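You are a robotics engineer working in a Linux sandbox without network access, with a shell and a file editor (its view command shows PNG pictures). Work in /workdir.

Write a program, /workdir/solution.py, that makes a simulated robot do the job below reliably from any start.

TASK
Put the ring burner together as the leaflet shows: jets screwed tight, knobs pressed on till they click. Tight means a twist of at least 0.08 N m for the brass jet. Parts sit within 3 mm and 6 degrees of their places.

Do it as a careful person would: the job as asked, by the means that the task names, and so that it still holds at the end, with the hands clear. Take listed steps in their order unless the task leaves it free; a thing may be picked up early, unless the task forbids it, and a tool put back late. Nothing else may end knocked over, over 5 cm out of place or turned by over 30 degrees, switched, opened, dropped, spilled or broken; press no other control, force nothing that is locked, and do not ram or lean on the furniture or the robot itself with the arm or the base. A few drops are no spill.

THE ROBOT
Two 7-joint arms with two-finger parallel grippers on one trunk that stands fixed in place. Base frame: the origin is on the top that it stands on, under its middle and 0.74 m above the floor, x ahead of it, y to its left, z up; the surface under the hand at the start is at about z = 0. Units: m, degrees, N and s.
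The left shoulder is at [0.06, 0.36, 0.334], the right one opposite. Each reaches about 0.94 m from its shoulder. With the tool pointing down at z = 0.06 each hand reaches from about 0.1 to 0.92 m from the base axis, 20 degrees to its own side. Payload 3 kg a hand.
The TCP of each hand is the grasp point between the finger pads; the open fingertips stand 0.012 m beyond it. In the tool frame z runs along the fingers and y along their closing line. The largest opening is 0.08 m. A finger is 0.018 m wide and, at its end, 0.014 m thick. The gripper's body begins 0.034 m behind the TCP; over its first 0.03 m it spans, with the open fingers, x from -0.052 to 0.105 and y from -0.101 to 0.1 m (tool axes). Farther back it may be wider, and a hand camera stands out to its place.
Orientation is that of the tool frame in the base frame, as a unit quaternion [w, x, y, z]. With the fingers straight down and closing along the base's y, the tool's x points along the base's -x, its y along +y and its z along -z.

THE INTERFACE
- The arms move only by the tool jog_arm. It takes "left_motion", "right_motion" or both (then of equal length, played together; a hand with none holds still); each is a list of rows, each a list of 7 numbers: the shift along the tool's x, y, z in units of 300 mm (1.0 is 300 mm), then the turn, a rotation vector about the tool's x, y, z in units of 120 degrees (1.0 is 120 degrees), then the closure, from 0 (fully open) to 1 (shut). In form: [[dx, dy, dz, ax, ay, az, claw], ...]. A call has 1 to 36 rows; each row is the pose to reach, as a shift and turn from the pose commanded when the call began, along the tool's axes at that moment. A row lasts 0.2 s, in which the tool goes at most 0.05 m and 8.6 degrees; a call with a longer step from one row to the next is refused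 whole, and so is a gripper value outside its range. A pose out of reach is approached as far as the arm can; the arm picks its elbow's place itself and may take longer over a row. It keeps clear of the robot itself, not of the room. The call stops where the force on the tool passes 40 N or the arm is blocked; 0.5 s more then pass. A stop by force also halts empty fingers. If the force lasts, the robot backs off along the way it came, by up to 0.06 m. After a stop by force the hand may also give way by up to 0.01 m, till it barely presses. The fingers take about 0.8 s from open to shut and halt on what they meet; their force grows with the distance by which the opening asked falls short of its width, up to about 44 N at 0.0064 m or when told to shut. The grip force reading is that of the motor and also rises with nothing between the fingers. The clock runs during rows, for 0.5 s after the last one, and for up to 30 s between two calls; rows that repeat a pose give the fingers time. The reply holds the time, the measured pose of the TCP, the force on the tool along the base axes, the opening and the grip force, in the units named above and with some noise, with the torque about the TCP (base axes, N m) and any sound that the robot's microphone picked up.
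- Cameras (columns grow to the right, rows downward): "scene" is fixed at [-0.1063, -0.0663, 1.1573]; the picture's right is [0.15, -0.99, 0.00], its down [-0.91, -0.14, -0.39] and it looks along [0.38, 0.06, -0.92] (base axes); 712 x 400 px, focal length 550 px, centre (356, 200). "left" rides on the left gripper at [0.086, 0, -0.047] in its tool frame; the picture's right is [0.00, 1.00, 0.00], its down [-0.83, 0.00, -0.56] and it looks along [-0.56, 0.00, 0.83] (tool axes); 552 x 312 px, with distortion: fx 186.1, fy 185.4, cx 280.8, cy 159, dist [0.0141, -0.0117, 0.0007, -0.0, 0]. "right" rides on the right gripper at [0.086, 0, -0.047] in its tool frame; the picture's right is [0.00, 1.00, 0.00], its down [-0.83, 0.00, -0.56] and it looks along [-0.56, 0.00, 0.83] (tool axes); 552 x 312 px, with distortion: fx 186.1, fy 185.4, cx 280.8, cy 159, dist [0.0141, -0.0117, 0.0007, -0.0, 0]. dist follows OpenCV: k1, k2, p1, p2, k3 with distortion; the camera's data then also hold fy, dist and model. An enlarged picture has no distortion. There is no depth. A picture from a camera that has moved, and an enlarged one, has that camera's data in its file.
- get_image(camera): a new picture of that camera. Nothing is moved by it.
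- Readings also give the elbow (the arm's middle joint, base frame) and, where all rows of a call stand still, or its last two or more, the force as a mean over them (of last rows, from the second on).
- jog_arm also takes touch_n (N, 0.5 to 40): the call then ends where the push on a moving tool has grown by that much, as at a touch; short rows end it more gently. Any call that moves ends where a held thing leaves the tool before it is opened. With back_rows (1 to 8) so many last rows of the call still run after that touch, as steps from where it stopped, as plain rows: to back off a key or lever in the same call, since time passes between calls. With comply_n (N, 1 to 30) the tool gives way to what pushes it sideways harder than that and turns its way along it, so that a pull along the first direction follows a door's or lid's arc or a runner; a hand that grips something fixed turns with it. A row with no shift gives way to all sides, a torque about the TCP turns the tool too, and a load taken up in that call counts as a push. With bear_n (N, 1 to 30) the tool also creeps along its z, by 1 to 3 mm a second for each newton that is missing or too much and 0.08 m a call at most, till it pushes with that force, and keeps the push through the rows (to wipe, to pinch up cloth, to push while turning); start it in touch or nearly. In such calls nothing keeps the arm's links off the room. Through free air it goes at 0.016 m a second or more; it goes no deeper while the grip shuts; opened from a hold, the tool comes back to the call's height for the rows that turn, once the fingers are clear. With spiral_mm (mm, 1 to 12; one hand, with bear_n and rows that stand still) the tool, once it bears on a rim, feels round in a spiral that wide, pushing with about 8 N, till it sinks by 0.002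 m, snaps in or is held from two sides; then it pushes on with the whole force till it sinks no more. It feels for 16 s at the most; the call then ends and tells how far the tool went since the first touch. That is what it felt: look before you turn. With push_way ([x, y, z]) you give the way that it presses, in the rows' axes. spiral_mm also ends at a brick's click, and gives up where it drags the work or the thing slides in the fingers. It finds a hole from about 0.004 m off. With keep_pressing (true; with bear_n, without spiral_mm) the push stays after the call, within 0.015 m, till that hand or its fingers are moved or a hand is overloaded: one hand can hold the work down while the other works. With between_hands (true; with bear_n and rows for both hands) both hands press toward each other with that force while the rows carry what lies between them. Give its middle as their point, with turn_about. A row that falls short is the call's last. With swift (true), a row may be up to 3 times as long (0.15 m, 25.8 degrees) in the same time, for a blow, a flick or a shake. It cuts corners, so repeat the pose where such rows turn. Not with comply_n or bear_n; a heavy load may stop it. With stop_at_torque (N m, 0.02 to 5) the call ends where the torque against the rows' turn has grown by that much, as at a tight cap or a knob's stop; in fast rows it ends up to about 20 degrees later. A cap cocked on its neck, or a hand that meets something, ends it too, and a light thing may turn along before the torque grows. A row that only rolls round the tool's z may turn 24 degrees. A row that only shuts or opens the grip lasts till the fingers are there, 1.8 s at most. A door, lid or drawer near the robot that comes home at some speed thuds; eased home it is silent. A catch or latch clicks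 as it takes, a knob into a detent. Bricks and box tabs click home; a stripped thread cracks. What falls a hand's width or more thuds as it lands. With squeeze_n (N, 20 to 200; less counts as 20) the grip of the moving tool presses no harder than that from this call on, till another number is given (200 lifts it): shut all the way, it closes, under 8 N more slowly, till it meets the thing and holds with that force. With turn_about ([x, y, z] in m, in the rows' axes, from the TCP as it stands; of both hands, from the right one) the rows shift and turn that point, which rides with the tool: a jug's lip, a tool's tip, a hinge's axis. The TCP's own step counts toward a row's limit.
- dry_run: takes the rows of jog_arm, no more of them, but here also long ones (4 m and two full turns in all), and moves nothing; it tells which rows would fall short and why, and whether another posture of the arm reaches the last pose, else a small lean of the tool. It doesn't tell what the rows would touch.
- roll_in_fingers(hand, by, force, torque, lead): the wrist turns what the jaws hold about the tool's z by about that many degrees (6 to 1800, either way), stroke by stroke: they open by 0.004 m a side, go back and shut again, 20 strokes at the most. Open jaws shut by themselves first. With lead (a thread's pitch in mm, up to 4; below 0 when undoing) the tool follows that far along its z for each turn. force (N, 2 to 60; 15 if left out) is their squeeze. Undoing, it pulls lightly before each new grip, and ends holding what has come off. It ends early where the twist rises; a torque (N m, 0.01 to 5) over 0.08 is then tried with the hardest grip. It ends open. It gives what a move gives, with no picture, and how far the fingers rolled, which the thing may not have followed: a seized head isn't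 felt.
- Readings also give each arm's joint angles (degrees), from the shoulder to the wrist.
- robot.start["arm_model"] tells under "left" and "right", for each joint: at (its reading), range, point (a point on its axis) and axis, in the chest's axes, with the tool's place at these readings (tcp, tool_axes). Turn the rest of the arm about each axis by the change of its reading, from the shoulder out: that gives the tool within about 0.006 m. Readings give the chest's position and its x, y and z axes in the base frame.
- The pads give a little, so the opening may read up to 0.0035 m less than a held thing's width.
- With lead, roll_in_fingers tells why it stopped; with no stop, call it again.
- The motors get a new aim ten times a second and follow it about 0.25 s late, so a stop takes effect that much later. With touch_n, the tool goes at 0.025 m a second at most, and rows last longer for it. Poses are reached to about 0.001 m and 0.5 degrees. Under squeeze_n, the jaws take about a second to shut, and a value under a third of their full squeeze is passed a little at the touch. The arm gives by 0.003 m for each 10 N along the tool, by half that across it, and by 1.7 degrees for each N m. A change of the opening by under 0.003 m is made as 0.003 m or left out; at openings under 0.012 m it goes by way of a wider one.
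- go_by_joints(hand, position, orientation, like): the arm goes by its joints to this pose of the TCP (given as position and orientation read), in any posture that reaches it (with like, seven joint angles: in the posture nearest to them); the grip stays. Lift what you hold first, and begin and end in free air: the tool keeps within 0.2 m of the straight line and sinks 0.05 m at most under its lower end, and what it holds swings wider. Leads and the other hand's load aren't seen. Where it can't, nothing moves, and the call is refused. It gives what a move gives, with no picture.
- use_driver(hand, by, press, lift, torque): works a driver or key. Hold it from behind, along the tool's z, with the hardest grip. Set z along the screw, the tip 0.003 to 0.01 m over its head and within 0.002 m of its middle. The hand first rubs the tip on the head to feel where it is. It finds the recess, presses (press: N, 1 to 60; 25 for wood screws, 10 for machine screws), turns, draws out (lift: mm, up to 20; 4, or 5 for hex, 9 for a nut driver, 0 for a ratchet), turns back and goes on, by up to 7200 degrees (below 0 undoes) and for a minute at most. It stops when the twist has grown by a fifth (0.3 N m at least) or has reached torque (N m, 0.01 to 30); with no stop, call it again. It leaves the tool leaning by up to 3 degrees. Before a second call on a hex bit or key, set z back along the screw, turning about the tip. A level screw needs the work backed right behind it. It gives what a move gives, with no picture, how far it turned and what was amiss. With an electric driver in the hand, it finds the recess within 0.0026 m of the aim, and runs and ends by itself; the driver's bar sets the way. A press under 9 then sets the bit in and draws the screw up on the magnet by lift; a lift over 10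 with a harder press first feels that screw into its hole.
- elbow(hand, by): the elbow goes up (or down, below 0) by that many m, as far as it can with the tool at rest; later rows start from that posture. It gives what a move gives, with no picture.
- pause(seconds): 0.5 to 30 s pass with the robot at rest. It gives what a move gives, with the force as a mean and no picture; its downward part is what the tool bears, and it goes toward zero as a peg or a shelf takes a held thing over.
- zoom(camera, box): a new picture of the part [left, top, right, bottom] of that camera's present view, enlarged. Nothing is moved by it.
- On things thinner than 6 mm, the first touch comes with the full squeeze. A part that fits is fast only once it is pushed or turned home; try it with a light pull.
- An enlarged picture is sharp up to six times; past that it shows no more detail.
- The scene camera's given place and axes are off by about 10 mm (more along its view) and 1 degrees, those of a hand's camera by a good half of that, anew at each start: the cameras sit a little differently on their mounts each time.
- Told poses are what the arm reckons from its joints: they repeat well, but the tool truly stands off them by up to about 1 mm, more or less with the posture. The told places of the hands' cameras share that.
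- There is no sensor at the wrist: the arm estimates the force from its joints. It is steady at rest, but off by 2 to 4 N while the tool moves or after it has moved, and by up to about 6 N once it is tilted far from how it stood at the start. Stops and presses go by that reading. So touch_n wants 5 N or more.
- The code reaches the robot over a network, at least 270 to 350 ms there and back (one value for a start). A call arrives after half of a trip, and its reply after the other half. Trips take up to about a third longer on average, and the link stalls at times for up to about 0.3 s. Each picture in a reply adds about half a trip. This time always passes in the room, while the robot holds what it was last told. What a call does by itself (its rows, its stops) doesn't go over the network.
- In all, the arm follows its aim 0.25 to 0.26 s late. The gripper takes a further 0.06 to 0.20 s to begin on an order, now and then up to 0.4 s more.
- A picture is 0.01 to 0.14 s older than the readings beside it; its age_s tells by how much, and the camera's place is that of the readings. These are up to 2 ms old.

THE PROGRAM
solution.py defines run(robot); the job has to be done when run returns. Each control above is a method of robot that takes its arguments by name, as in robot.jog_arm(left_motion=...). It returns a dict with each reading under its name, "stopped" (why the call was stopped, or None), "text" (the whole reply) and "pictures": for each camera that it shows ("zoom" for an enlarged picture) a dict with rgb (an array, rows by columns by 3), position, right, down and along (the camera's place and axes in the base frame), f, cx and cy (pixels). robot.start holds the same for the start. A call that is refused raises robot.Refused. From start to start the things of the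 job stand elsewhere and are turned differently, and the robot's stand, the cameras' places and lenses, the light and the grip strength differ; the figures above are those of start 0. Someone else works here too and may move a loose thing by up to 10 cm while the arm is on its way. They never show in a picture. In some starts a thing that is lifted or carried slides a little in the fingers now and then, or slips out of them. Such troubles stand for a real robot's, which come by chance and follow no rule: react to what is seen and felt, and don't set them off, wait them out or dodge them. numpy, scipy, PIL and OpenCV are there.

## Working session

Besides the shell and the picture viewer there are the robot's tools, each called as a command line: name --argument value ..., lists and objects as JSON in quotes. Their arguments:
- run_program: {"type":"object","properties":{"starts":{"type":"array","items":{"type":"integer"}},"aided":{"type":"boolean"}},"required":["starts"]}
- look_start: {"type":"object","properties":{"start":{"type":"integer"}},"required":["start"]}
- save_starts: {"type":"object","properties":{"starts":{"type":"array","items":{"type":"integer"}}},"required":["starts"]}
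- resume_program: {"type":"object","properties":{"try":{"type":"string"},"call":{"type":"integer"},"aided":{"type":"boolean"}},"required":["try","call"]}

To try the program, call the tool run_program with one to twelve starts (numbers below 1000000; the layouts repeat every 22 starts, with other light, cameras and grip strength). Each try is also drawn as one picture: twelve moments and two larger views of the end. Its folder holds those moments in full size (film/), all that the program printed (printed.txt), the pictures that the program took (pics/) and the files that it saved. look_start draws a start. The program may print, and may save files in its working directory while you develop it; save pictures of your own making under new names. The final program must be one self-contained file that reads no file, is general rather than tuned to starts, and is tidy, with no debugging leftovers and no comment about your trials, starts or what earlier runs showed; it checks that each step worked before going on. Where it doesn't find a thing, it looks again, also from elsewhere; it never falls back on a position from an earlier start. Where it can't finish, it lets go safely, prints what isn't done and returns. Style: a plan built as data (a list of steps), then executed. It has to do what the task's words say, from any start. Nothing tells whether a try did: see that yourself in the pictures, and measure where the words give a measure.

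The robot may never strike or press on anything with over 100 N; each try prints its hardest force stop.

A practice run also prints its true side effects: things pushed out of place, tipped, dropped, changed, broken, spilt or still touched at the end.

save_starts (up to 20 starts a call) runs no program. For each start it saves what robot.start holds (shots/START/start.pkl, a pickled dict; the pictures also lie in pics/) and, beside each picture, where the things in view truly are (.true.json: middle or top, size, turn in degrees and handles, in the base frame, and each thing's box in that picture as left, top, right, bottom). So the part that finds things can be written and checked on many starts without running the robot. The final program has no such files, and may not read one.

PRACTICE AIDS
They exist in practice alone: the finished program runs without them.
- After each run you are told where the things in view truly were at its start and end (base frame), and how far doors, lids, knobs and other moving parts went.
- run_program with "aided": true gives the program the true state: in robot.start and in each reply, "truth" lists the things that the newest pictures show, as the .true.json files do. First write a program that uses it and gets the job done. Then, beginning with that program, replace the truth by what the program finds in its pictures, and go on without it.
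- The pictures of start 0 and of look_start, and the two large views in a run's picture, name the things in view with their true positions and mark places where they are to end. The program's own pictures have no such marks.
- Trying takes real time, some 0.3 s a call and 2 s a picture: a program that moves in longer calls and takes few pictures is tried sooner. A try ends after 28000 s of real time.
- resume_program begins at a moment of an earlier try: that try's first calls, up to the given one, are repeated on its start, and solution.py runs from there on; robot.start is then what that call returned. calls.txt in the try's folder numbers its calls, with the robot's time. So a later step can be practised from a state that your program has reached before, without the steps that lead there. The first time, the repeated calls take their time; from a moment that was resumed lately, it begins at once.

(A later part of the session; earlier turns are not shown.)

```bash
cd /workdir && cat src/e_arm.py src/f_room.py
```

```text
# ---------------------------------------------------------------- one arm

FULL_GAP = 80 * MM
PICTURE_SIZE, PICTURE_CENTRE, PICTURE_FOCUS = np.array([552, 312]), np.array([280.8, 159]), 186


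class Setback(Exception):
    """A step did not come out as planned."""


class Shortfall(Setback):
    """A move ended short of its goal."""


class Refusal(Shortfall):
    """The robot refused a call and did not move."""


def hindrance(reply):
    """What kept a move from its end, or None."""
    if reply["stopped"]:
        return reply["stopped"].split(" (the")[0]
    return "out of reach" if "out of reach" in reply["text"] else None


class Arm:
    """T is the tool's measured pose, aim its commanded one, and held_at a held part's pose in the tool's frame."""

    def __init__(self, robot, name):
        self.robot, self.name = robot, name
        self.links = Linkage(robot.start["arm_model"][name], robot.start["chest position"])
        self.mount = np.eye(4)
        self.held = self.held_at = self.held_width = None
        self.read(robot.start)
        self.closure = float(np.clip(1 - self.gap / FULL_GAP, 0, 1))

    def read(self, reply):
        w, *xyz = reply[f"{self.name}_orientation"]
        self.T = self.aim = pose(reply[f"{self.name}_position"], Rotation.from_quat([*xyz, w]).as_matrix())
        self.q = np.radians(reply[f"{self.name}_joint angles"]) * self.links.signs
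        self.gap = reply[f"{self.name}_finger_gap"]
        self.force = np.array(reply[f"{self.name}_contact_force"])

    def call(self, control, goal=None, **arguments):
        """Runs a control that should end at the goal, and watches over the held part."""
        gap = self.gap
        try:
            reply = getattr(self.robot, control)(**arguments)
        except self.robot.Refused as refusal:
            raise Refusal(f"{control} was refused: {refusal}") from None
        self.read(reply)
        if goal is not None and not hindrance(reply) and close(self.T, goal, 1.6, 1.2):
            self.aim = goal
        if self.held and (heard := reply["text"].partition("heard:")[2].split("\n")[0]):
            self.held.clicked = "snap" in heard or "click" in heard or (self.held.clicked and "pop" not in heard)
        if self.held and ("left the tool" in (reply["stopped"] or "") or self.gap < gap - 6 * MM):
            lost, self.held = self.held, None
            raise Setback(f"the {lost.kind.name} slipped out of the fingers")
        return reply

    def require(self, goal, reply):
        if hindrance(reply) or not close(self.T, goal, 15, 8):
            raise Shortfall(f"the {self.name} arm did not arrive ({hindrance(reply) or 'it ended elsewhere'})")

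    def motion(self, path):
        steps = [np.eye(4) if T is self.aim else inverse(self.aim) @ T for T in path]
        return {f"{self.name}_motion": [
            [*map(float, step[:3, 3] / 0.3), *map(float, np.degrees(spin_vector(step[:3, :3])) / 120), self.closure]
            for step in steps]}

    def jog(self, path, **options):
        return self.call("jog_arm", None if "bear_n" in options else path[-1], **self.motion(path), **options)

    def can_reach(self, goal):
        return "fall short" not in self.robot.dry_run(**self.motion(between(self.aim, goal)))["text"]

    def glide(self, goal, step=30 * MM, step_degrees=5.0):
        """Moves along the straight way to the goal, easing in and out."""
        distance, degrees = apart(self.aim, goal)
        count = int(np.ceil(1.5 * max(distance / step, degrees / step_degrees, 0.1)))
        path = blend(self.aim, goal, (1 - np.cos(np.pi * np.arange(1, count + 1) / count)) / 2)
        for first in range(0, count, 36):
            self.require(path[first:first + 36][-1], self.jog(path[first:first + 36]))

    def creep(self, goal, step=5 * MM):
        """Moves slowly to the goal and stops at a touch; tells whether it got there."""
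        self.jog(between(self.aim, goal, step, 2)[:36], touch_n=10)
        return apart(self.T, goal)[0] < 3 * MM

    def trim(self, goal):
        """Makes up for the sag under a load."""
        for _ in range(2):
            if not close(self.T, goal, 0.9, 0.5):
                self.jog(blend(self.aim, goal @ inverse(self.T) @ self.aim, [0.8]))

    def bear(self, way, force, seconds, **options):
        """Pushes along a direction of the room with that force, for so long."""
        return self.jog([self.aim] * min(36, int(seconds / 0.2) + 1), bear_n=force,
                        push_way=(way @ self.aim[:3, :3]).tolist(), **options)

    def swing(self, q, halvings=3):
        """Moves straight in the joints' space into the posture q, in legs that keep the tool near a straight line."""
        poses = self.links.tool(np.linspace(self.q, q, 9))
        goal, way = poses[-1], poses[:, :3, 3]
        bulge = np.linalg.norm(way - np.linspace(way[0], way[-1], 9), axis=1).max()
        if bulge < 0.17 and way[:, 2].min() > way[[0, -1], 2].min() - 0.035 or not halvings:
            *xyz, w = map(float, Rotation.from_matrix(goal[:3, :3]).as_quat())
            try:
                return self.require(goal, self.call(
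                    "go_by_joints", goal, hand=self.name, position=goal[:3, 3].tolist(), orientation=[w, *xyz],
                    like=np.degrees(q * self.links.signs).tolist()))
            except Refusal:
                if not halvings:
                    return self.glide(goal)
        for stop in (self.q + q) / 2, q:
            self.swing(stop, halvings - 1)

    def set_gap(self, gap):
        self.closure = float(np.clip(1 - gap / FULL_GAP, 0, 1))
        self.jog([self.aim])

    def pixels(self, points, T=None):
        """Where the points lie in the hand camera's whole picture with the tool at T."""
        seen = apply(inverse((self.T if T is None else T) @ CAMERA @ self.mount), points)
        return PICTURE_CENTRE + PICTURE_FOCUS * seen[..., :2] / np.maximum(seen[..., 2:], 10 * MM)

    def look(self, points, border):
        """An enlarged picture that takes in the points and a border around them."""
        around = np.reshape(points, (-1, 1, 3)) + border * np.vstack([np.eye(3), -np.eye(3)])
        pixels = np.clip(self.pixels(around.reshape(-1, 3)), 0, PICTURE_SIZE)
        half = PICTURE_SIZE / 2 * max(1 / 6, *np.ptp(pixels, axis=0) / PICTURE_SIZE)
        middle = np.clip((pixels.min(0) + pixels.max(0)) / 2, half, PICTURE_SIZE - half)
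        box = [int(round(edge)) for edge in (*middle - half, *middle + half)]
        return View(self.robot.zoom(camera=self.name, box=box)["pictures"]["zoom"], self)
# ---------------------------------------------------------------- keeping clear

FAR = 40 * MM
TRAVEL_HEIGHT = 0.17
ANY_SWAY = 90
# The left arm's posture out of the way, with its shoulder turned to leave room in front, and an easy one.
PARKED, EASY = (-12, -16, 78, 128, 16, 56, 0), np.radians([0, 0, 0, 130, 0, 50, 0])
# Joint moves that leave a downward tool's orientation about as it is.
LEVEL_MOVES = np.array([(1, 0, 0, 0, 0, 0, 1), (0, 1, 0, -1, 0, 0, 0), (0, 0, 0, 1, 0, -1, 0)])
WALL = Shape([block(705, 900, -1500, 1500, 0, 1500), block(640, 900, 480, 1500, 70, 260)], step=100)
UNSEEN = Shape([Prism([[(520, 0), (680, 280), (800, 280), (800, 0)]], (-700, 700), ON_EDGE)], step=100)
POLE = Shape([block(-100, 92, -28, 28, 60, 128), Lathe([(0, 0), (48, 0), (48, 110), (42, 110), (42, 950), (0, 950)])],
             step=30)
FOOT = Shape([Prism([[(74, -40), (74, 40), (25, 97), (-20, 97), (-155, 75), (-155, -75), (-20, -97), (25, -97)]],
                    (0, 18)), Lathe([(0, 0), (70, 0), (58, 100), (56, 200), (0, 200)])], step=20)

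# The robot keeps its arms out of this space around the pole, and its hands out of this one around each foot.
TRUNK = Shape([Lathe([(0, 0), (60, 0), (60, 950), (0, 950)])], step=30)
BARRED = Shape([Lathe([(0, 0), (100, 0), (100, 130), (94, 200), (0, 200)])], step=20)


def clearance(points, bodies, radii=0.0):
    """The least distance, up to FAR, from each set of points or balls to the placed shapes."""
    sets = points.reshape(-1, *points.shape[-2:])
    radii, gaps = np.broadcast_to(radii, sets.shape[1]), np.full(len(sets), FAR)
    axes = np.ascontiguousarray(sets.transpose(2, 0, 1))
    low, high = axes.min(2), axes.max(2)
    for shape, T in bodies:
        middle = apply(T, shape.middle)[:, None]
        reach = (np.abs(T[:3, :3]) @ shape.half + radii.max() + FAR)[:, None]
        rows = np.flatnonzero(((low < middle + reach) & (high > middle - reach)).all(0))
        if len(rows):
            row, point = np.nonzero((np.abs(axes[:, rows] - middle[..., None]) < reach[..., None]).all(0))
            np.minimum.at(gaps, rows[row], shape.distance(apply(inverse(T), sets[rows[row], point])) - radii[point])
    return gaps.reshape(points.shape[:-2])


def finger_points(gap):
    return np.vstack([apply(T, FINGER.skin(3.5 * MM)) for T in finger_places(gap)])


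def finger_corners(gap):
    return np.array(list(itertools.product((-9 * MM, 9 * MM), (-gap / 2, gap / 2), (12 * MM,))))


@dataclass(eq=False)
class Thing:
    """A part; it has no pose while it is held or lost."""
    kind: object
    T: np.ndarray
    fitted: bool = False
    clicked: bool = False


class Room:
    """The two arms among everything that they must not hit.

    Shunned are the moves that went wrong; daring is by how many mm less room will do for a grip in a tight place."""

    def __init__(self, robot):
        self.arms = [Arm(robot, "left"), Arm(robot, "right")]
        self.fixtures = [(WALL, np.eye(4)), (POLE, np.eye(4))]
        self.fixtures += [(FOOT, pose(arm.links.shoulder * (1, 1, 0))) for arm in self.arms]
        self.barred = [(BARRED, T) for _, T in self.fixtures[2:]]
        self.board = self.frame = None
        self.holders, self.things = [], []
        self.shunned, self.daring = [], 0

    def other(self, arm):
        return self.arms[arm is self.arms[0]]

    def blame(self, arm, final):
        """How much speaks against a move of the arm to that pose, from like ones that went wrong."""
        return sum(weight for move, weight in self.shunned if move.arm is arm and close(move.final, final, 25, 20))

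    def bodies(self, *left_out):
        if self.frame is None:
            return self.fixtures + [(UNSEEN, np.eye(4))]
        return (self.fixtures + [(LEAFLET, self.board), (BOARD, self.board)] + [(FRAME, self.frame)][FRAME in left_out:]
                + [(HOLDER, T) for T in self.holders]
                + [(thing.kind.shape, thing.T) for thing in self.things if thing.T is not None and thing not in left_out])

    @staticmethod
    def parked(arm):
        return np.radians(PARKED) * np.where(np.arange(7) % 2, 1, arm.links.side)

    def is_parked(self, arm):
        return close(arm.T, arm.links.tool(self.parked(arm)), 30, 15)

    def arm_clearance(self, arm, q, beside=None):
        """How far the links keep from the room, from each other and from the other arm in the posture beside."""
        balls = arm.links.balls(q)
        moving = BALL_LINK >= 1
        links = moving & ~HAND_BALLS
        other = self.other(arm)
        if beside is None:
            beside = other.q if self.is_parked(other) else self.parked(other)
        across = np.linalg.norm(balls[:, moving, None] - other.links.balls(beside), axis=-1)
        across -= BALL_RADIUS[moving, None] + BALL_RADIUS + BALL_MARGIN
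        return np.min([arm.links.own_clearance(balls), across.min((1, 2)),
                       clearance(balls[:, links], self.bodies() + [(TRUNK, np.eye(4))], BALL_RADIUS[links]),
                       (balls[:, links, 2] - BALL_RADIUS[links]).min(1) - 20 * MM], axis=0)

    def postures(self, arm, targets):
        """The easiest posture for each target and its cost, which is infinite where there is none."""
        q, reached = arm.links.postures(targets)
        play, stretch = arm.links.play(q), np.maximum(1.5 - q[..., 3], 0)
        twist = np.abs(q[..., [2, 4]]).sum(2) + 0.2 * np.abs(q[..., 6] - (arm.links.low[6] + arm.links.high[6]) / 2)
        ease = np.where(reached & (play > 4) & (stretch < 0.7), twist + 8 * stretch + 3 * np.maximum(1 - play / 20, 0), np.inf)
        ranks, costs = ease.argsort(1).argsort(1), np.full(ease.shape, np.inf)
        for first, last in (0, 1), (1, 5), (5, 24):
            tried = (ranks >= first) & (ranks < last) & (ease < costs.min(1, keepdims=True))
            if tried.any():
                room = self.arm_clearance(arm, q[tried])
                costs[tried] = np.where(room > 8 * MM, ease[tried] + 3 * (1 - room / FAR), np.inf)
        return q[np.arange(len(q)), costs.argmin(1)], costs.min(1)

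    def follow(self, arm, q, targets):
        """The postures near q that reach the targets, and which of them do so with room to spare."""
        q, reached = arm.links.follow(q, targets)
        return q, reached & (arm.links.play(q) > 4) & (self.arm_clearance(arm, q) > 8 * MM)

    def passage(self, arm):
        load = (arm.held.kind, arm.held_at) if arm.held else ()
        return Passage(self, arm, self.bodies() + self.barred, arm.gap, *load, beside=self.other(arm).q)

    def rise(self, arm):
        """Takes the hand up to travelling height, by feel where no way is known to be clear."""
        q = self.passage(arm).raised(arm.q)
        if q is None:
            arm.creep(shifted(arm.T, 60 * MM * Z))
        elif q is not arm.q:
            with suppress(Shortfall):
                arm.glide(arm.links.tool(q))

    def cross(self, arm, q):
        """Takes the raised arm over everything and down into the posture q."""
        passage = self.passage(arm)
        stops = passage.route(arm.q, q)
        if stops is None:
            legs = passage.route(arm.q, self.parked(arm)), passage.route(self.parked(arm), q)
            if None in legs:
                raise Setback(f"the {arm.name} arm finds no clear way")
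            stops = legs[0] + legs[1]
        for stop in stops:
            arm.swing(stop)
        if stops[-1] is not q:
            arm.glide(arm.links.tool(q), 20 * MM)

    def travel(self, arm, q, gap=None):
        """Takes the arm to the posture q, with the other one out of the way; empty fingers go to the gap."""
        other = self.other(arm)
        if not self.is_parked(other):
            self.rise(other)
            self.cross(other, self.parked(other))
        regrip = gap is not None and abs(gap - arm.gap) > 2 * MM
        if np.abs(q - arm.q).max() < 0.35 and not regrip:
            if self.passage(arm).straight(arm.q, arm.links.tool(q)) is not None:
                return arm.glide(arm.links.tool(q), 15 * MM)
        self.rise(arm)
        if regrip:
            arm.set_gap(gap)
        self.cross(arm, q)

    def station(self, arm, eye, points):
        """Brings the hand camera to the eye point, turned so that it sees the points past the fingers."""
        turns = [pointing_down(yaw, tilt) for yaw in range(0, 360, 15) for tilt in (-35, -25, -15, 0, 15, 30)]
        poses = np.array([pose(eye - R @ CAMERA[:3, 3], R) for R in turns])
        spread = np.array([np.abs((arm.pixels(points, T) - (280, 120)) / (260, 120)).max() for T in poses])
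        poses, spread = poses[np.argsort(spread)[:48]], np.sort(spread)[:48]
        q, costs = self.postures(arm, poses)
        costs += 6 * spread
        costs[clearance(apply(poses, self.passage(arm).points), self.bodies()) < 20 * MM] = np.inf
        if not np.isfinite(costs.min()):
            raise Setback(f"the {arm.name} camera can't get there")
        self.travel(arm, q[costs.argmin()], FULL_GAP)


class Passage:
    """Ways for one arm past the bodies, with its fingers at the gap and maybe a part of some kind between them."""

    def __init__(self, room, arm, bodies, gap, kind=None, held_at=None, beside=None):
        self.room, self.arm, self.links, self.bodies, self.beside = room, arm, arm.links, bodies, beside
        load = [apply(held_at, kind.shape.skin()[::2])] if kind else []
        self.points = np.vstack([PALM.skin(10 * MM), finger_points(gap)[::2], *load])
        self.sway = kind.sway if kind else ANY_SWAY

    def leeway(self, q, thin=1):
        """For each posture how far the links and the hand keep from things, and the hand from the table."""
        hand = apply(self.links.tool(q), self.points[::thin])
        return np.c_[self.room.arm_clearance(self.arm, q, self.beside), clearance(hand, self.bodies),
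                     hand[..., 2].min(1) - TRAVEL_HEIGHT + 45 * MM]

    def tilts(self, q):
        return np.degrees(np.arccos(np.clip(-self.links.tool(q)[:, 2, 2], -1, 1)))

    def straight(self, q, goal):
        """The posture in which a straight move from q to the goal ends, or None where that way isn't clear."""
        postures = self.links.trace(q, between(self.links.tool(q), goal, 15 * MM))
        if postures is None or self.links.play(postures).min() < min(2, self.links.play(q) - 2):
            return None
        leeway = self.leeway(postures)[:, :2]
        return postures[-1] if np.all(leeway > np.minimum(leeway[0], 8 * MM) - 3 * MM) else None

    def raised(self, q):
        """The posture at or near travelling height that a straight move from q leads to, or None."""
        T = self.links.tool(q)
        outward = unit((T[:3, 3] - self.links.shoulder) * (1, 1, 0))
        for less, lean in itertools.product((0, 40 * MM), (0, 0.3, -0.3, 0.7)):
            rise = TRAVEL_HEIGHT - less - apply(T, self.points)[:, 2].min()
            end = q if rise < 5 * MM else self.straight(q, shifted(T, rise * (Z + lean * outward)))
            if end is not None:
                return end
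        return None

    def route(self, start, end):
        """Postures to swing through from the posture start to over the posture end, or None."""
        end = self.raised(end)
        if start is None or end is None:
            return None
        ends = np.array([start, end])
        spare, steepest = self.leeway(ends, 3), self.tilts(ends).max() + self.sway

        def free(q):
            needed = (spare - 3 * MM + 15 * MM * np.abs(q[:, None] - ends).max(2, keepdims=True)).min(1)
            return ((self.leeway(q, 3) > np.minimum(needed, 20 * MM)).all(1) & (self.tilts(q) < steepest)
                    & (self.links.play(q) > 1))

        def linked(a, b):
            return bool(free(np.linspace(a, b, int(np.degrees(np.abs(b - a).max()) / 4) + 3)[1:-1]).all())

        return [end] if linked(start, end) else detour(start, end, free, linked, len(self.room.shunned))


def detour(start, end, free, linked, seed):
    """A short chain of linked postures from start (left out) to end, sought among free ones drawn by chance."""
    chance, count = np.random.default_rng(seed), 500
    stops = start + (end - start) * (chance.uniform(-0.1, 1.1, (count, 1)) + chance.normal(0, 0.2, (count, 7))).clip(0, 1)
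    stops[:, 1:6] += chance.uniform(-0.2, 1.2, (count, 1)).clip(0, 1) * (EASY - stops)[:, 1:6]
    stops += chance.normal(0, 0.2, (count, len(LEVEL_MOVES))) @ LEVEL_MOVES
    stops = np.vstack([start, end, stops[free(stops)][:150]])
    lengths = 0.5 + cdist(stops, stops)
    lengths[0, 1] = lengths[1, 0] = np.inf
    tried = set()
    while len(tried) < 400:
        before = dijkstra(lengths, indices=0, return_predecessors=True)[1]
        chain = [1]
        while chain[0] > 0:
            chain.insert(0, before[chain[0]])
        if chain[0] < 0:
            return None
        for a, b in sorted(zip(chain, chain[1:]), key=min):
            if (a, b) not in tried and not linked(stops[a], stops[b]):
                lengths[a, b] = lengths[b, a] = np.inf
                lengths[max(a, b)] *= 1.05
            tried.add((a, b))
            if np.isinf(lengths[a, b]):
                break
        else:
            return list(stops[chain[1:-1]]) + [end]
    return None
```

```bash
cd /workdir && cat src/g_search.py src/b_shapes.py; cat tmp/t39.py; cat hook.py mk.py
```

```text
# ---------------------------------------------------------------- finding things

CELL = 20 * MM
# A way of resting: the orientation, how many degrees the tilt may be off it, how much to believe in it,
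# and whether it takes something to lean on.
Attitude = namedtuple("Attitude", "R play belief leaning", defaults=(False,))
Guess = namedtuple("Guess", "score T attitude")
LEVEL, OVERTURNED = Attitude(np.eye(3), 0.3, 1.0), Attitude(turn(Y, 180), 3, 0.75)


def attitudes(R, step, *traits):
    return [Attitude(turn(Z, yaw) @ R, *traits) for yaw in range(0, 360, step)]


SMALL_ATTITUDES = (LEVEL, OVERTURNED, *attitudes(turn(Y, 20), 45, 8, 0.92, True),
                   *attitudes(turn(Y, 44), 45, 8, 0.88, True), *attitudes(turn(Y, 90), 15, 4, 1.0))
RING_ATTITUDES = (LEVEL, OVERTURNED, *attitudes(turn(Y, 6), 90, 4, 0.9, True))
# A pan support stands, lies on a face, or rests on its back, on its top or on both its ends.
SUPPORT_ATTITUDES = (*attitudes(np.eye(3), 12, 0.4, 1), *attitudes(turn(X, 90), 12, 4, 0.8),
                     *attitudes(turn(X, -90), 12, 4, 0.8), *attitudes(turn(Y, 90), 12, 2, 0.7),
                     *attitudes(turn(Y, 180), 12, 2, 0.55), *attitudes(turn(Y, -63.3), 12, 2, 0.7))


def find_frame(views):
    """Roughly where the frame stands, from the pattern of its brass studs and stems."""
    marks = []
    for view in views:
        _, _, stats, middles = cv2.connectedComponentsWithStats(view.colours["brass"].astype(np.uint8))
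        for area, point in zip(stats[1:, cv2.CC_STAT_AREA], view.cast(middles[1:], 40 * MM)):
            if 150 < area / (MM * view.scale(point)) ** 2 < 900:
                marks.append(point * (1, 1, 0))
    pattern, guesses = np.c_[STUDS + STEMS, np.zeros(5)] * MM, []
    for a, b in itertools.permutations(marks, 2):
        if abs(np.linalg.norm(b - a) - np.linalg.norm(pattern[2] - pattern[1])) < 12 * MM:
            T = pose((a + b) / 2, np.c_[np.cross(unit(b - a), Z), unit(b - a), Z])
            guesses.append((cKDTree(marks).query(apply(T, pattern))[0].max(), shifted(T, BOARD_TOP * Z)))
    miss, T = min(guesses, key=lambda guess: guess[0], default=(np.inf, None))
    return T if miss < 14 * MM else None


def floors(places, bodies):
    """The points above these places of the table on which something could rest."""
    columns = np.insert(places, 2, 0, axis=1)[:, None] + np.arange(-1, 150, 2)[:, None] * MM * Z
    solid = (clearance(columns[..., None, :], bodies) < 0) | (columns[..., 2] < 0)
    top = solid[:, :-8] & ~np.any([solid[:, k:k - 8 or None] for k in range(1, 9)], axis=0)
    return columns[:, :-8][top] + MM * Z


def resting(shape, R, point):
    """The pose with that orientation in which the shape rests above the point."""
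    return pose(point - (*R[:2] @ shape.middle, (shape.creases[0] @ R[2]).min()), R)


def guesses(kind, views, spots):
    """Scored first guesses at the poses of things of that kind that rest near the spots."""
    shape, hints = kind.shape, [view.hints(kind.colour) for view in views]
    probes = shape.skin()[::len(shape.skin()) // 40]
    for attitude in kind.attitudes:
        rest = resting(shape, attitude.R, np.zeros(3))
        shown, hinted = np.zeros((2, len(spots), len(views)), bool)
        for index, (view, away) in enumerate(zip(views, hints)):
            near = view.holds(spots, -shape.radius * view.scale(view.cast(view.centre, 0)))
            points = spots[near, None] + apply(rest, probes)
            inside = view.holds(points)
            columns, rows = np.moveaxis(np.clip(view.project(points), 0, view.size - 1).astype(int), -1, 0)
            close = away[rows, columns] < 0.7 * CELL * view.focus / np.linalg.norm(points - view.eye, axis=-1)
            shown[near, index] = inside.mean(1) > 0.4
            hinted[near, index] = shown[near, index] & ((close & inside).sum(1) > 0.8 * inside.sum(1))
        for index in np.flatnonzero(hinted.sum(1) > 0.3 * shown.sum(1)):
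            T, score = slide(shape, shifted(rest, spots[index]), itertools.compress(views, hinted[index]), 0.55 * CELL)
            yield Guess(score * attitude.belief, T, attitude)


def showing(views, shape, T):
    return [view for view in views if view.holds(apply(T, shape.creases[0][::20])).mean() > 0.3]


def headroom(shape, T, bodies):
    """How far a pose floats above what could carry it; below zero where it sinks in."""
    skin = apply(T, shape.skin())
    return np.minimum(clearance(skin, bodies), skin[..., 2].min(-1))


def steadiness(shape, T, bodies, leaning):
    """How believable a rest is: the middle has to be over the points that carry it, and a leaning thing propped up."""
    skin = apply(T, shape.skin())
    gaps = np.minimum(clearance(skin[:, None], bodies), skin[:, 2])
    feet = skin[gaps < gaps.min() + 1.5 * MM + 0.04 * shape.radius] - apply(T, shape.middle)
    overhang = -(feet @ circle(1, 0, 0.2)[0].T).max(0).min()
    return 0.65 if leaning and np.ptp(feet[:, 2]) < 5 * MM else np.interp(overhang, (MM, 5 * MM), (1, 0.65))


def settle(kind, guess, views, bodies):
    """Fits a guess to the views, resting on something; gives the fitted guess and the share of its edges seen."""
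    shape, play, views = kind.shape, guess.attitude.play, showing(views, kind.shape, guess.T)
    T = fit(shape, guess.T, views, certainty((8, 8, 0.5 + 0.3 * play), (play, play, 10)), bodies)[0]
    if play > 1:
        T = fit(shape, shifted(T, -headroom(shape, T, bodies) * Z), views, certainty((8, 8, 0.5), (play, play, 10)),
                bodies, reaches=(1.6, 0.9, 0.5))[0]
    share, count, cover = agreement(shape, T, views, bodies, kind.colour)
    share *= abs(headroom(shape, T, bodies)) < 4 * MM
    belief = guess.attitude.belief * steadiness(shape, T, bodies, guess.attitude.leaning)
    return Guess(share * np.sqrt(count) * belief, T, guess.attitude), share * min(1.0, cover / 0.6)


def unlike(kind, A, B):
    degrees = angle(A[:3, 2], B[:3, 2]) if len(kind.turns) > 1 else apart(A, B)[1]
    return degrees > 17 or abs(A[2, 3] - B[2, 3]) > 6 * MM


def turned_right(kind, T, views, bodies):
    """Settles a round thing's turn about its axis: by its holes, or else with its y axis level."""
    shape, axis = kind.shape, T[:3, 2] * (-1 if kind.reversible and T[2, 2] < 0 else 1)
    if shape.bores and views:
        views = showing(views, shape, T)
        T = max((T @ mm(R=turn(Z, degrees)) for degrees in range(0, 180, 2)), key=lambda U: slide(shape, U, views, 0)[1])
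        return fit(shape, T, views, certainty((2, 2, 0.5), (0.5, 0.5, 3)), bodies)[0]
    if len(kind.turns) <= 2:
        return T
    heading = np.degrees(np.arctan2(axis[1], axis[0])) if np.hypot(*axis[:2]) > 0.02 else 0
    R = swing(turn(Z, heading) @ turn(Y, angle(axis, Z)) @ Z, axis) @ turn(Z, heading) @ turn(Y, angle(axis, Z))
    return pose(apply(T, shape.middle * Z) - R @ (shape.middle * Z), R)


def explain(views, kind, T):
    for view in views:
        if view.holds(apply(T, kind.shape.creases[0])).any():
            view.explain(kind.shape, T, {"grey": ["black"], "black": []}.get(kind.colour, [kind.colour]))


def search(kind, count, views, places, bodies, expected=None):
    """The poses of up to so many things of that kind near the places; the views no longer show them afterwards."""
    shape, bodies, found, misses = kind.shape, list(bodies), [], 0
    spots = np.vstack([floors(places + step, bodies) - (*step, 0) for step in CELL * square(1)[[1, 3, 4, 5, 7]]])
    ranked = sorted(guesses(kind, views, np.unique(spots.round(4), axis=0)), key=lambda guess: -guess.score)
    ranked = [guess for guess in ranked if guess.score > 0]
    if expected is not None:
        nearest = min(kind.attitudes, key=lambda attitude: angle(attitude.R[:, 2], expected[:3, 2]))
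        ranked.append(Guess(0, expected, nearest._replace(belief=1.1 * nearest.belief)))
    while ranked and len(found) < count and misses < 6:
        middles = np.array([apply(guess.T, shape.middle) for guess in ranked])
        near = np.linalg.norm(middles - middles[0], axis=1) < min(shape.radius, 25 * MM)
        rivals = []
        for guess in itertools.compress(ranked, near):
            if guess.T is expected or (len(rivals) < 7 and guess.score > 0.6 * ranked[0].score
                                       and all(unlike(kind, guess.T, rival.T) for rival in rivals)):
                rivals.append(guess)
        ranked = list(itertools.compress(ranked, ~near))
        best, share = max((settle(kind, rival, views, bodies) for rival in rivals), key=lambda pair: pair[0].score)
        if share < (0.3 if kind.colour == "grey" else 0.18):
            misses += 1
            continue
        found.append(turned_right(kind, best.T, views, bodies))
        bodies.append((shape, found[-1]))
        explain(views, kind, found[-1])
        ranked = [guess for guess in ranked if clearance(apply(guess.T, shape.skin()[::7]), bodies[-1:]) > 0]
    return found
# ---------------------------------------------------------------- the parts (mm, standing on z = 0)

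BOARD_TOP = 10 * MM
STUDS = [(0, 0), (0, -68), (0, 68)]
STEMS = [(-143, -34), (-143, 34)]
SOCKETS = [mm(R=turn(Z, bearing)) @ mm(112.4) for bearing in (-135, 135, -45, 45)]
ON_EDGE = mm(R=turn(X, 90))


def lathe(*profile, step=1.5):
    return Shape([Lathe(profile)], step=step)


BOARD = Shape([block(-190, 150, -440, 440, -10, 0), block(-189, 149, -439, 439, -50, -1)], step=6)
LEAFLET = Shape([Prism([[(152, -10), (304, 253), (330, 253), (330, -10)]], (-213, 213), ON_EDGE)], step=30)
FITTINGS = Shape(
    [Lathe([(0, 19.7), (11.9, 19.7), (11.9, 26.2), (10.5, 28), (3.8, 28), (3.8, 36.2), (0, 36.2)], mm(*at))
     for at in STUDS]
    + [Prism([polygon(11.1, 6)], (27.9, 36), mm(*at)) for at in STEMS]
    + [Lathe([(0, 36), (3.9, 36), (3.9, 47), (2.9, 48), (0, 48)], mm(*at)) for at in STEMS]
    + [Lathe([(0, 54.3), (4.2, 54.3), (4.2, 87), (0, 87)], mm(-143.5, 0, 20.3) @ ON_EDGE)])
FRAME = Shape(
    [Lathe([(0, 0), (115, 0), (115, 14), (127.4, 14), (127.4, 19.7), (0, 19.7)]),
     block(-164.1, -115.5, -54.3, 54.3, 0, 27.9), *FITTINGS.solids]
    + [Prism([rectangle(-15.3, 15.3, -9.3, 9.3), rectangle(-12.4, 12.4, -6.4, 6.4)], (19.7, 62), at)
       for at in SOCKETS])

JET = lathe((4.5, 0), (8.35, 0), (8.35, 11.6), (8.35, 15.4), (3, 23.9), (0.7, 23.9), (0.7, 10), (4.5, 10), step=0.8)
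TUBE = lathe((12.5, 0), (22, 0), (22, 3.2), (18, 3.2), (18, 54.4), (17, 55.4), (14, 55.4), (14, 61.5),
             (12.5, 62.6), (9.3, 62.6), (9.3, 40), (12.5, 36))
COLLAR = lathe((19, 0), (21.8, 0), (21.8, 18), (19, 18))
CUP = lathe((14.7, 0), (28, 0), (28, 17.3), (25, 17.3), (24.1, 16.3), (24.1, 7), (16.2, 7), (14.7, 5.3))
CAP = lathe((0, 0), (23, 0), (23, 5), (28.1, 5), (28.1, 12.6), (21.5, 17.6), (0, 18))
KNOB = lathe((4, 0), (16.6, 0), (16.6, 13.3), (15.4, 13.3), (15.4, 19.8), (0, 21.5), (0, 12), (4, 12))
BURNER_RING = Shape(
    [Lathe([(46.7, 0), (89.8, 0), (89.8, 18), (86.5, 18), (86.5, 8), (49.9, 8), (49.9, 18), (46.7, 18)])],
    [Lathe([(0, -9), (14.6, -9), (14.6, 0), (14.6, 8), (14.6, 19), (0, 19)], mm(0, y)) for y in (-68, 68)], step=3)
FLAME_RING = lathe((50.5, 0), (86, 0), (86, 6), (90, 6), (90, 10), (84, 15.8), (52, 15.8), (46, 10),
                   (46, 6), (50.5, 6), step=3)
SUPPORT = Shape([Prism([[(-10.5, 0), (10.5, 0), (10.5, 86.6), (5.8, 92), (-52, 92), (-52, 82.4), (-10.5, 72.7)]],
                       (-4.8, 4.8), ON_EDGE)])
HOLDER = Shape([Prism([rectangle(-15.5, 15.5, -9.5, 9.5), rectangle(-11.5, 11.5, -6, 6)], (0, 22))])

# ---------------------------------------------------------------- the hand (mm, tool frame)

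SIDEWAYS = mm(R=np.c_[Y, Z, X])
FINGER = Shape([Prism([[(0, 12), (13, 12), (15, 9), (15, -4), (26, -23), (26, -34), (0, -34)]], (-9, 9), SIDEWAYS)])
PALM = Shape([Prism([[(-20, -34), (20, -34), (32, -70), (32, -100), (-32, -100), (-32, -70)]], (-102, 102), ON_EDGE),
              Prism([[(-26, -41), (-45, -41), (-52, -48), (-52, -86), (-26, -86)]], (-21, 21), ON_EDGE),
              Prism([[(66, -60), (90, -46), (99, -52), (105, -62), (75, -90), (30, -100), (30, -86)]],
                    (-14, 14), ON_EDGE)], step=5)
CAMERA = mm(86, 0, -47, np.c_[Y, (-0.8269, 0, -0.5624), (-0.5624, 0, 0.8269)])


def finger_places(gap):
    return [pose(side * gap / 2 * Y, turn(Z, 90 - 90 * side)) for side in (1, -1)]
__name__='x'; exec(open('/workdir/tmp/t16.py').read())
print({k:(v.spine[0],v.spine[-1],len(v.spine)) for k,v in KINDS.items() if v.spine})
kind=KINDS['knob']
for run,s,n in (('019',36,723),('019',33,612)):
    r=[x for x in records(run,s) if x['n']==n and x['tag']=='spot'][0]; job,arm,v=replay(r); room=job.room
    for a in room.arms: a.q=Room.parked(a); a.T=a.aim=a.links.tool(a.q)
    th=[t for t in room.things if t.kind is kind and np.allclose(t.T,r['pose'])][0]; P=job.planner(kind,th)
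    for room.daring in 0,1.5,3:
      for name,g in dict(lean=kind.regrips[0].grips[0],fine=Grip(33.5,(4,7,10,13,16),range(-40,41,5),asides=((-6,0),(-3,0),(0,0),(3,0),(6,0)),openings=((2.5,0),(2.5,-10),(2.5,10))),swept=kind.regrips[0].grips[2]).items():
        t=time.time(); ms=list(itertools.islice(picks(room,kind,th.T,g,P.bodies),30)); out=[]
        for m in list(varied(ms,3)):
            x,_,z=(apply(m.held_at,np.outer(kind.spine,Z)*MM)/MM).T
            out.append(f'{m.arm.name[0]}{m.cost:.0f} t{angle(m.final[:3,2],-Z):.0f} lean{angle(m.held_at[:3,2],-Z):.0f} g{m.gap*1000:.0f} depth{np.minimum(9-abs(x),12-z).max():.1f} cl{abs(m.final[2,1]):.2f} {P.can_come(m)}')
        print(s,room.daring,name,len(ms),out,f'{time.time()-t:.0f}s',flush=True)
# ---- dev hook (not part of the final program)
import base64, pickle, time, traceback, zlib
DEV = pickle.loads(zlib.decompress(base64.b85decode(DEVDATA)))
NAMES={'mixing tube':'tube','copper air collar':'collar','burner ring':'burner ring','centre burner cup':'cup','brass flame ring':'flame ring','brass flame cap':'flame cap','pan support':'pan support','brass jet':'jet'}
class D: n=0; t=0; truth=[]; views=[]; depth=0; f=open('log.txt','w'); job=None; cpu=time.process_time()
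def log(*a): print(f'{D.n:4d} {D.t:6.1f} '+' '*D.depth+' '.join(map(str,a)),file=D.f,flush=True)
def f3(v): return '('+' '.join(f'{x*1000:.1f}' for x in v)+')'
def fT(T): return 'None' if T is None else f3(T[:3,3])+f' t{angle(T[:3,2],Z):.1f}'
class Spy:
    def __init__(s,r): s.r=r; s.start=r.start; s.Refused=r.Refused
    def __getattr__(s,name):
        def call(**k):
            D.n+=1
            try: rep=getattr(s.r,name)(**k)
            except s.Refused as e: log('REFUSED',name,e,np.round(k.get('like',0)).astype(int).tolist()); raise
            D.t=rep.get('time',D.t)
            if rep.get('truth'): D.truth=rep['truth']
            if name not in('zoom','dry_run'):
                h=k.get('hand') or ('left' if 'left_motion' in k else 'right')
                opt={a:(np.round(b,2).tolist() if a=='push_way' else b) for a,b in k.items() if a not in('left_motion','right_motion','hand','position','orientation','like')}
                w,*xyz=rep[h+'_orientation']; R=Rotation.from_quat([*xyz,w]).as_matrix()
                extra=[l for l in rep['text'].split('\n') if not any(l.startswith(p) for p in("head pan","left joints","right joints",'left_','right_','time','chest','truth'))]
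                log('.',name[:4],h[0],len(k.get(h+'_motion',[])) or '',opt or '',f3(rep[h+'_position']),f't{angle(R[:,2],-Z):.0f}','F',np.round(rep[h+'_contact_force']).astype(int).tolist(),f"g{rep[h+'_finger_gap']*1000:.1f}",'q'+','.join(str(round(x)) for x in rep[h+'_joint angles'])+f" off{np.abs(np.subtract(rep[h+'_joint angles'],k['like'])).max():.0f}" if name=='go_by_joints' else '',rep['stopped'] or '',' '.join(extra)[:400])
            return rep
        return call
def versus(kind,T):
    tt=[x for x in D.truth if isinstance(x,dict) and NAMES.get(x['name'])==kind.name]
    if T is None or not tt: return ''
    m=apply(T,kind.shape.middle); b=min(tt,key=lambda x:np.linalg.norm(m-x['centre']))
    return f"err {f3(m-b['centre'])} true tilt {b['tilt']}" if np.linalg.norm(m-b['centre'])<0.04 else 'no truth near'
def note(tag,arm,kind,T):
    D.views.append(dict(n=D.n,tag=tag,hand=arm.name,T=arm.T,q=arm.q,gap=arm.gap,mount=arm.mount,kind=kind.name,pose=T,frame=D.job.room.frame,board=D.job.room.board,held=arm.held and (arm.held.kind.name,arm.held_at),
        things=[(t.kind.name,t.T,t.fitted) for t in D.job.room.things],holders=list(D.job.room.holders),oq=D.job.room.other(arm).q,truth=D.truth))
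    pickle.dump(D.views,open('views.pkl','wb'))
def trace(cls,name,after=None):
    raw=cls.__dict__[name]; fn=getattr(cls,name)
    def w(*a,**k):
        log('>',name,*[x.name for x in a if isinstance(x,Step)]); D.depth+=1; r=None; t=time.process_time()
        try: r=fn(*a,**k); return r
        except Setback as e: log('! '+str(e)); raise
        finally:
            D.depth-=1
            if after:
                try: after(r,*a[1:])
                except Exception as e: log('hook',repr(e))
            if time.process_time()-t>8: log('< cpu',name,round(time.process_time()-t))
    setattr(cls,name,w)
def a_spot(r,arm,th): log('= spot',fT(th.T),versus(th.kind,th.T)); note('spot',arm,th.kind,th.T)
def a_held(r,arm): T=arm.T@arm.held_at; log('= held',f3(arm.held_at[:3,3]),np.degrees(arm.held_at[:3,2]).round(1),versus(arm.held.kind,T)); note('held',arm,arm.held.kind,T)
def a_seat(r,arm,step): log('= seat off',f3(r[:3,3]-(D.job.room.frame@step.seat)[:3,3])); note('seat',arm,step.kind,r)
def a_check(r,arm,step,th): log('= check',th.T is not None and f3(th.T[:3,3]-(D.job.room.frame@step.seat)[:3,3]),fT(th.T),versus(th.kind,th.T)); note('check',arm,th.kind,th.T)
def a_plan(r,*a): log('= plan',*((r[0].arm.name,f'cost {r[0].cost:.1f} final',f3(r[0].final[:3,3]),f'tilt {np.degrees(np.arcsin(r[0].final[2,0])):.0f} gap {r[0].gap*1000:.0f}','q',np.degrees(r[0].q).round().astype(int).tolist()) if r and r[0] else ['none']))
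for n,a in dict(take_stock=None,spot=a_spot,measure_held=a_held,measure_seat=a_seat,grasp=None,let_go=None,set_down=None,bring=None,lower=None,check=a_check,fit_part=None).items(): trace(Job,n,a)
trace(Job,'taking',a_plan)
trace(Job,'follow_frame',lambda r,v: log('= frame moved',r,fT(D.job.room.frame)))
_agree=agreement
def agreement(shape,T,views,*a,**k):
    r=_agree(shape,T,views,*a,**k)
    if shape is FRAME and a: log(f'= frame share {r[0]:.2f}/{r[1]:.0f}')
    return r
real_run=run
def run(robot):
    t0=time.time(); key=tuple(np.round(robot.start['left_position'],3))+tuple(np.round(robot.start['right_position'],3)); c=DEV.get(key); spy=Spy(robot); init=Job.__init__; carry=Job.carry_out
    def new_init(s,*a):
        init(s,*a); D.job=s
        if c and CACHE:
            for arm in s.room.arms: arm.mount=c['mount'][arm.name]
            s.room.board=s.room.frame=c['frame']
            for name,Ts in c['found'].items():
                for T in Ts:
                    s.room.things.append(Thing(KINDS[name],T))
                    if name=='pan support': s.room.holders.append(resting(HOLDER,swing(T[:3,2],Z)@T[:3,:3],np.r_[T[:2,3],BOARD_TOP]))
    def new_carry(s,step):
        if c and c['s'] in ONLY and not any(w in step.name for w in ONLY[c['s']]): return
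        if time.time()-t0>LIMIT: raise Setback('dev time limit')
        try: carry(s,step)
        except Setback as e:
            if not GO_ON: raise
            print('GIVEN UP',step.name,e)
    Job.__init__=new_init; Job.carry_out=new_carry
    try: real_run(spy)
    except Exception: print(traceback.format_exc()[-900:]); log(traceback.format_exc())
    print(f'real {time.time()-t0:.0f} cpu {time.process_time()-D.cpu:.0f} sim {D.t:.0f} calls {D.n}')
"""python mk.py 'python settings' : builds solution.py with the dev hook"""
import sys,pickle,zlib,base64,numpy as np,dev,os
dev.load(globals(),'a')
if not os.path.exists('data/keys.pkl'):
    K={}
    for s in range(22):
        st=pickle.load(open(f'data/survey{s}.pkl','rb'))['start']; K[s]=tuple(np.round(st['left_position'],3))+tuple(np.round(st['right_position'],3))
    pickle.dump(K,open('data/keys.pkl','wb'))
K=pickle.load(open('data/keys.pkl','rb')); assert len(set(K.values()))==22; C={}
for s in range(22):
    m={h:pickle.load(open(f'data/mount{s}{h}.pkl','rb')) for h in('left','right')}
    C[K[s]]=dict(s=s,mount={h:m[h][0] for h in m},frame=blend(m['left'][1],m['right'][1],[.5])[0],found=pickle.load(open(f'data/found{s}.pkl','rb')))
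s=dev.source()+f"\n\nDEVDATA={base64.b85encode(zlib.compress(pickle.dumps(C)))!r}\nCACHE=True; GO_ON=True; ONLY={{}}; LIMIT=3000\n"+open('hook.py').read()+'\n'+'\n'.join(sys.argv[1:])+'\n'
compile(s,'solution.py','exec'); open('solution.py','w').write(s); print('built',len(s))
```

```bash
cd /workdir && export OMP_NUM_THREADS=1 OPENBLAS_NUM_THREADS=1; cat tmp/t16.py; cat plan.sh; timeout 500 python tmp/t39.py; cat tmp/s1 tmp/s2
```

```text
exec(open('/workdir/vdev.py').read())
import os; exec(os.environ.get('SET',''))
def world(s):
    r,arms,V,tr,Fs=calibrated(s,['none']); job=Job(r,build_plan()); room=job.room; room.arms=list(arms.values()); room.board=room.frame=blend(*Fs.values(),[.5])[0]
    for a in room.arms: a.q=Room.parked(a); a.T=a.aim=a.links.tool(a.q)
    for name,Ts in pickle.load(open(f'data/found{s}.pkl','rb')).items():
        for T in Ts:
            room.things.append(Thing(KINDS[name],T))
            if name=='pan support': room.holders.append(resting(HOLDER, swing(T[:3, 2], Z) @ T[:3, :3], np.r_[T[:2, 3], BOARD_TOP]))
    return job,room
def go(room,m,held=None):
    """checks the route; returns number of stops"""
    arm=m.arm; o=room.other(arm); r=''
    if room.passage(o).route(room.passage(o).raised(o.q),Room.parked(o)) is None: r='NOPARK'
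    o.q=Room.parked(o); o.T=o.links.tool(o.q); P=room.passage(arm); q0=P.raised(arm.q); st=P.route(q0,m.q); r=r or (('VIA' if P.route(q0,Room.parked(arm)) and P.route(Room.parked(arm),m.q) else 'NOROUTE') if st is None else len(st))
    arm.q=m.q; arm.T=arm.aim=arm.links.tool(m.q); return r
if __name__=='__main__':
  for s in map(int,sys.argv[1:]):
    job,room=world(s); t0=time.time(); out=[]
    for step in job.plan.values():
        t=time.time(); txt=''
        if os.environ.get('ONLY') and os.environ['ONLY'] not in step.name:
            th=job.loose(step.kind)[0]; th.T=job.seat(step); th.fitted=True; job.done[step.name]=th; continue
        for k in range(5):
            things=job.loose(step.kind); m,th=job.taking(things)
            if m is None:
                o=job.in_the_way(things); txt+=f' BLOCKED at {things[0].T[:3,3].round(3)} t{angle(things[0].T[:3,2],Z):.0f} by {o and o.kind.name}'
                if o is None: th=things[0]; break
                m,th=job.taking([o])
            arm=m.arm; arm.gap=m.gap; r=go(room,m); arm.held,arm.held_at,arm.held_width=th,m.held_at,m.width; arm.gap=m.width; T0=th.T; th.T=None
            txt+=f' {arm.name[0]}{m.cost:.0f}'+(f'/t{angle(m.final[:3,2],-Z):.0f}' if m.final[2,2]>-.99 else '')+(f' R{r}' if r!=1 else '')+(' SWEEP' if m.gap-m.width>.019 else '')
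            m2=job.seating(arm) if th.kind is step.kind else None
            if m2: r=go(room,m2); txt+=(f' R{r}' if r!=1 else ''); arm.held=None; break
            m2,aim=job.planner(th.kind).parking(arm,True); forced=0
            if not m2: txt+=' NOPLACE'; arm.held=None; break
            r=go(room,m2); txt+=f' down{aim}{"!"*forced}'+(f' R{r}' if r!=1 else ''); th.T=come_to_rest(th.kind,m2.final@arm.held_at,aim); arm.held=None
        th.T=job.seat(step); th.fitted=True; job.done[step.name]=th
        out.append(f'{step.kind.name[-7:]}{txt}'+(f' {time.time()-t:.0f}s' if time.time()-t>25 else ''))
    print('==',s,f'{time.time()-t0:.0f}s','|'.join(out),flush=True)
#!/bin/bash
# plan.sh "starts a" "starts b"
export OMP_NUM_THREADS=1 OPENBLAS_NUM_THREADS=1
timeout ${T:-570} python tmp/t16.py $1 > tmp/o1 2>&1 &
timeout ${T:-570} python tmp/t16.py $2 > tmp/o2 2>&1; wait
cat tmp/o1 tmp/o2 | sed 's/ R[23]//g'
{'flame cap': (5, 14, 10), 'collar': (0, 18, 19), 'knob': (0, 19, 20), 'jet': (0, 18, 19), 'tube': (0, 55, 56), 'cup': (0, 17, 18)}
36 0 lean 0 [] 10s
36 0 fine 10 ['l17 t23 lean40 g58 depth3.4 cl0.08 True'] 64s
36 0 swept 3 ['l20 t25 lean35 g80 depth5.1 cl0.22 True'] 34s
36 1.5 lean 2 ['l14 t21 lean35 g44 depth6.7 cl0.16 True'] 9s
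36 1.5 fine 30 ['l10 t21 lean35 g38 depth5.4 cl0.16 True'] 70s
36 1.5 swept 9 ['l17 t27 lean45 g59 depth5.0 cl0.00 True', 'l20 t25 lean35 g59 depth3.8 cl0.22 True'] 42s
36 3 lean 26 ['l11 t21 lean35 g44 depth7.6 cl0.16 True', 'r25 t62 lean60 g44 depth3.0 cl0.31 True'] 8s
36 3 fine 30 ['l9 t23 lean40 g38 depth7.3 cl0.08 True'] 50s
36 3 swept 30 ['l15 t18 lean35 g59 depth7.1 cl0.08 True'] 43s
33 0 lean 0 [] 5s
33 0 fine 13 ['l12 t15 lean15 g38 depth4.6 cl0.00 True'] 38s
33 0 swept 4 ['l14 t15 lean15 g80 depth8.3 cl0.00 True'] 19s
33 1.5 lean 0 [] 6s
33 1.5 fine 30 ['l11 t15 lean15 g38 depth5.9 cl0.00 True'] 24s
33 1.5 swept 18 ['l11 t15 lean15 g59 depth8.3 cl0.00 True'] 19s
33 3 lean 17 ['l12 t15 lean15 g44 depth5.4 cl0.00 True', 'l16 t30 lean30 g44 depth5.4 cl0.00 True'] 6s
33 3 fine 30 ['l8 t20 lean20 g38 depth5.7 cl0.00 True', 'l12 t20 lean20 g38 depth5.8 cl0.00 True'] 11s
33 3 swept 30 ['l11 t15 lean15 g59 depth8.3 cl0.00 True', 'l18 t30 lean30 g59 depth5.4 cl0.00 True'] 16s
0 19 83s 
1 19 84s 
2 19 86s 
3 19 78s SUPPORT [ 0.295 -0.401  0.01 ] t1 | pan support 4.6mm t1/0
4 19 73s 
5 19 77s cup 4.0mm t20/12
6 19 103s 
7 19 112s 
8 19 114s 
9 19 121s SUPPORT [ 0.296 -0.397  0.01 ] t1 | pan support 5.1mm t1/0
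11 19 80s 
15 19 84s 
12 19 77s 
13 19 71s 
14 19 73s 
16 19 74s 
17 19 93s 
18 19 121s 
19 19 115s jet ?[ 0.389 -0.13   0.018] t101
20 18 123s 
```

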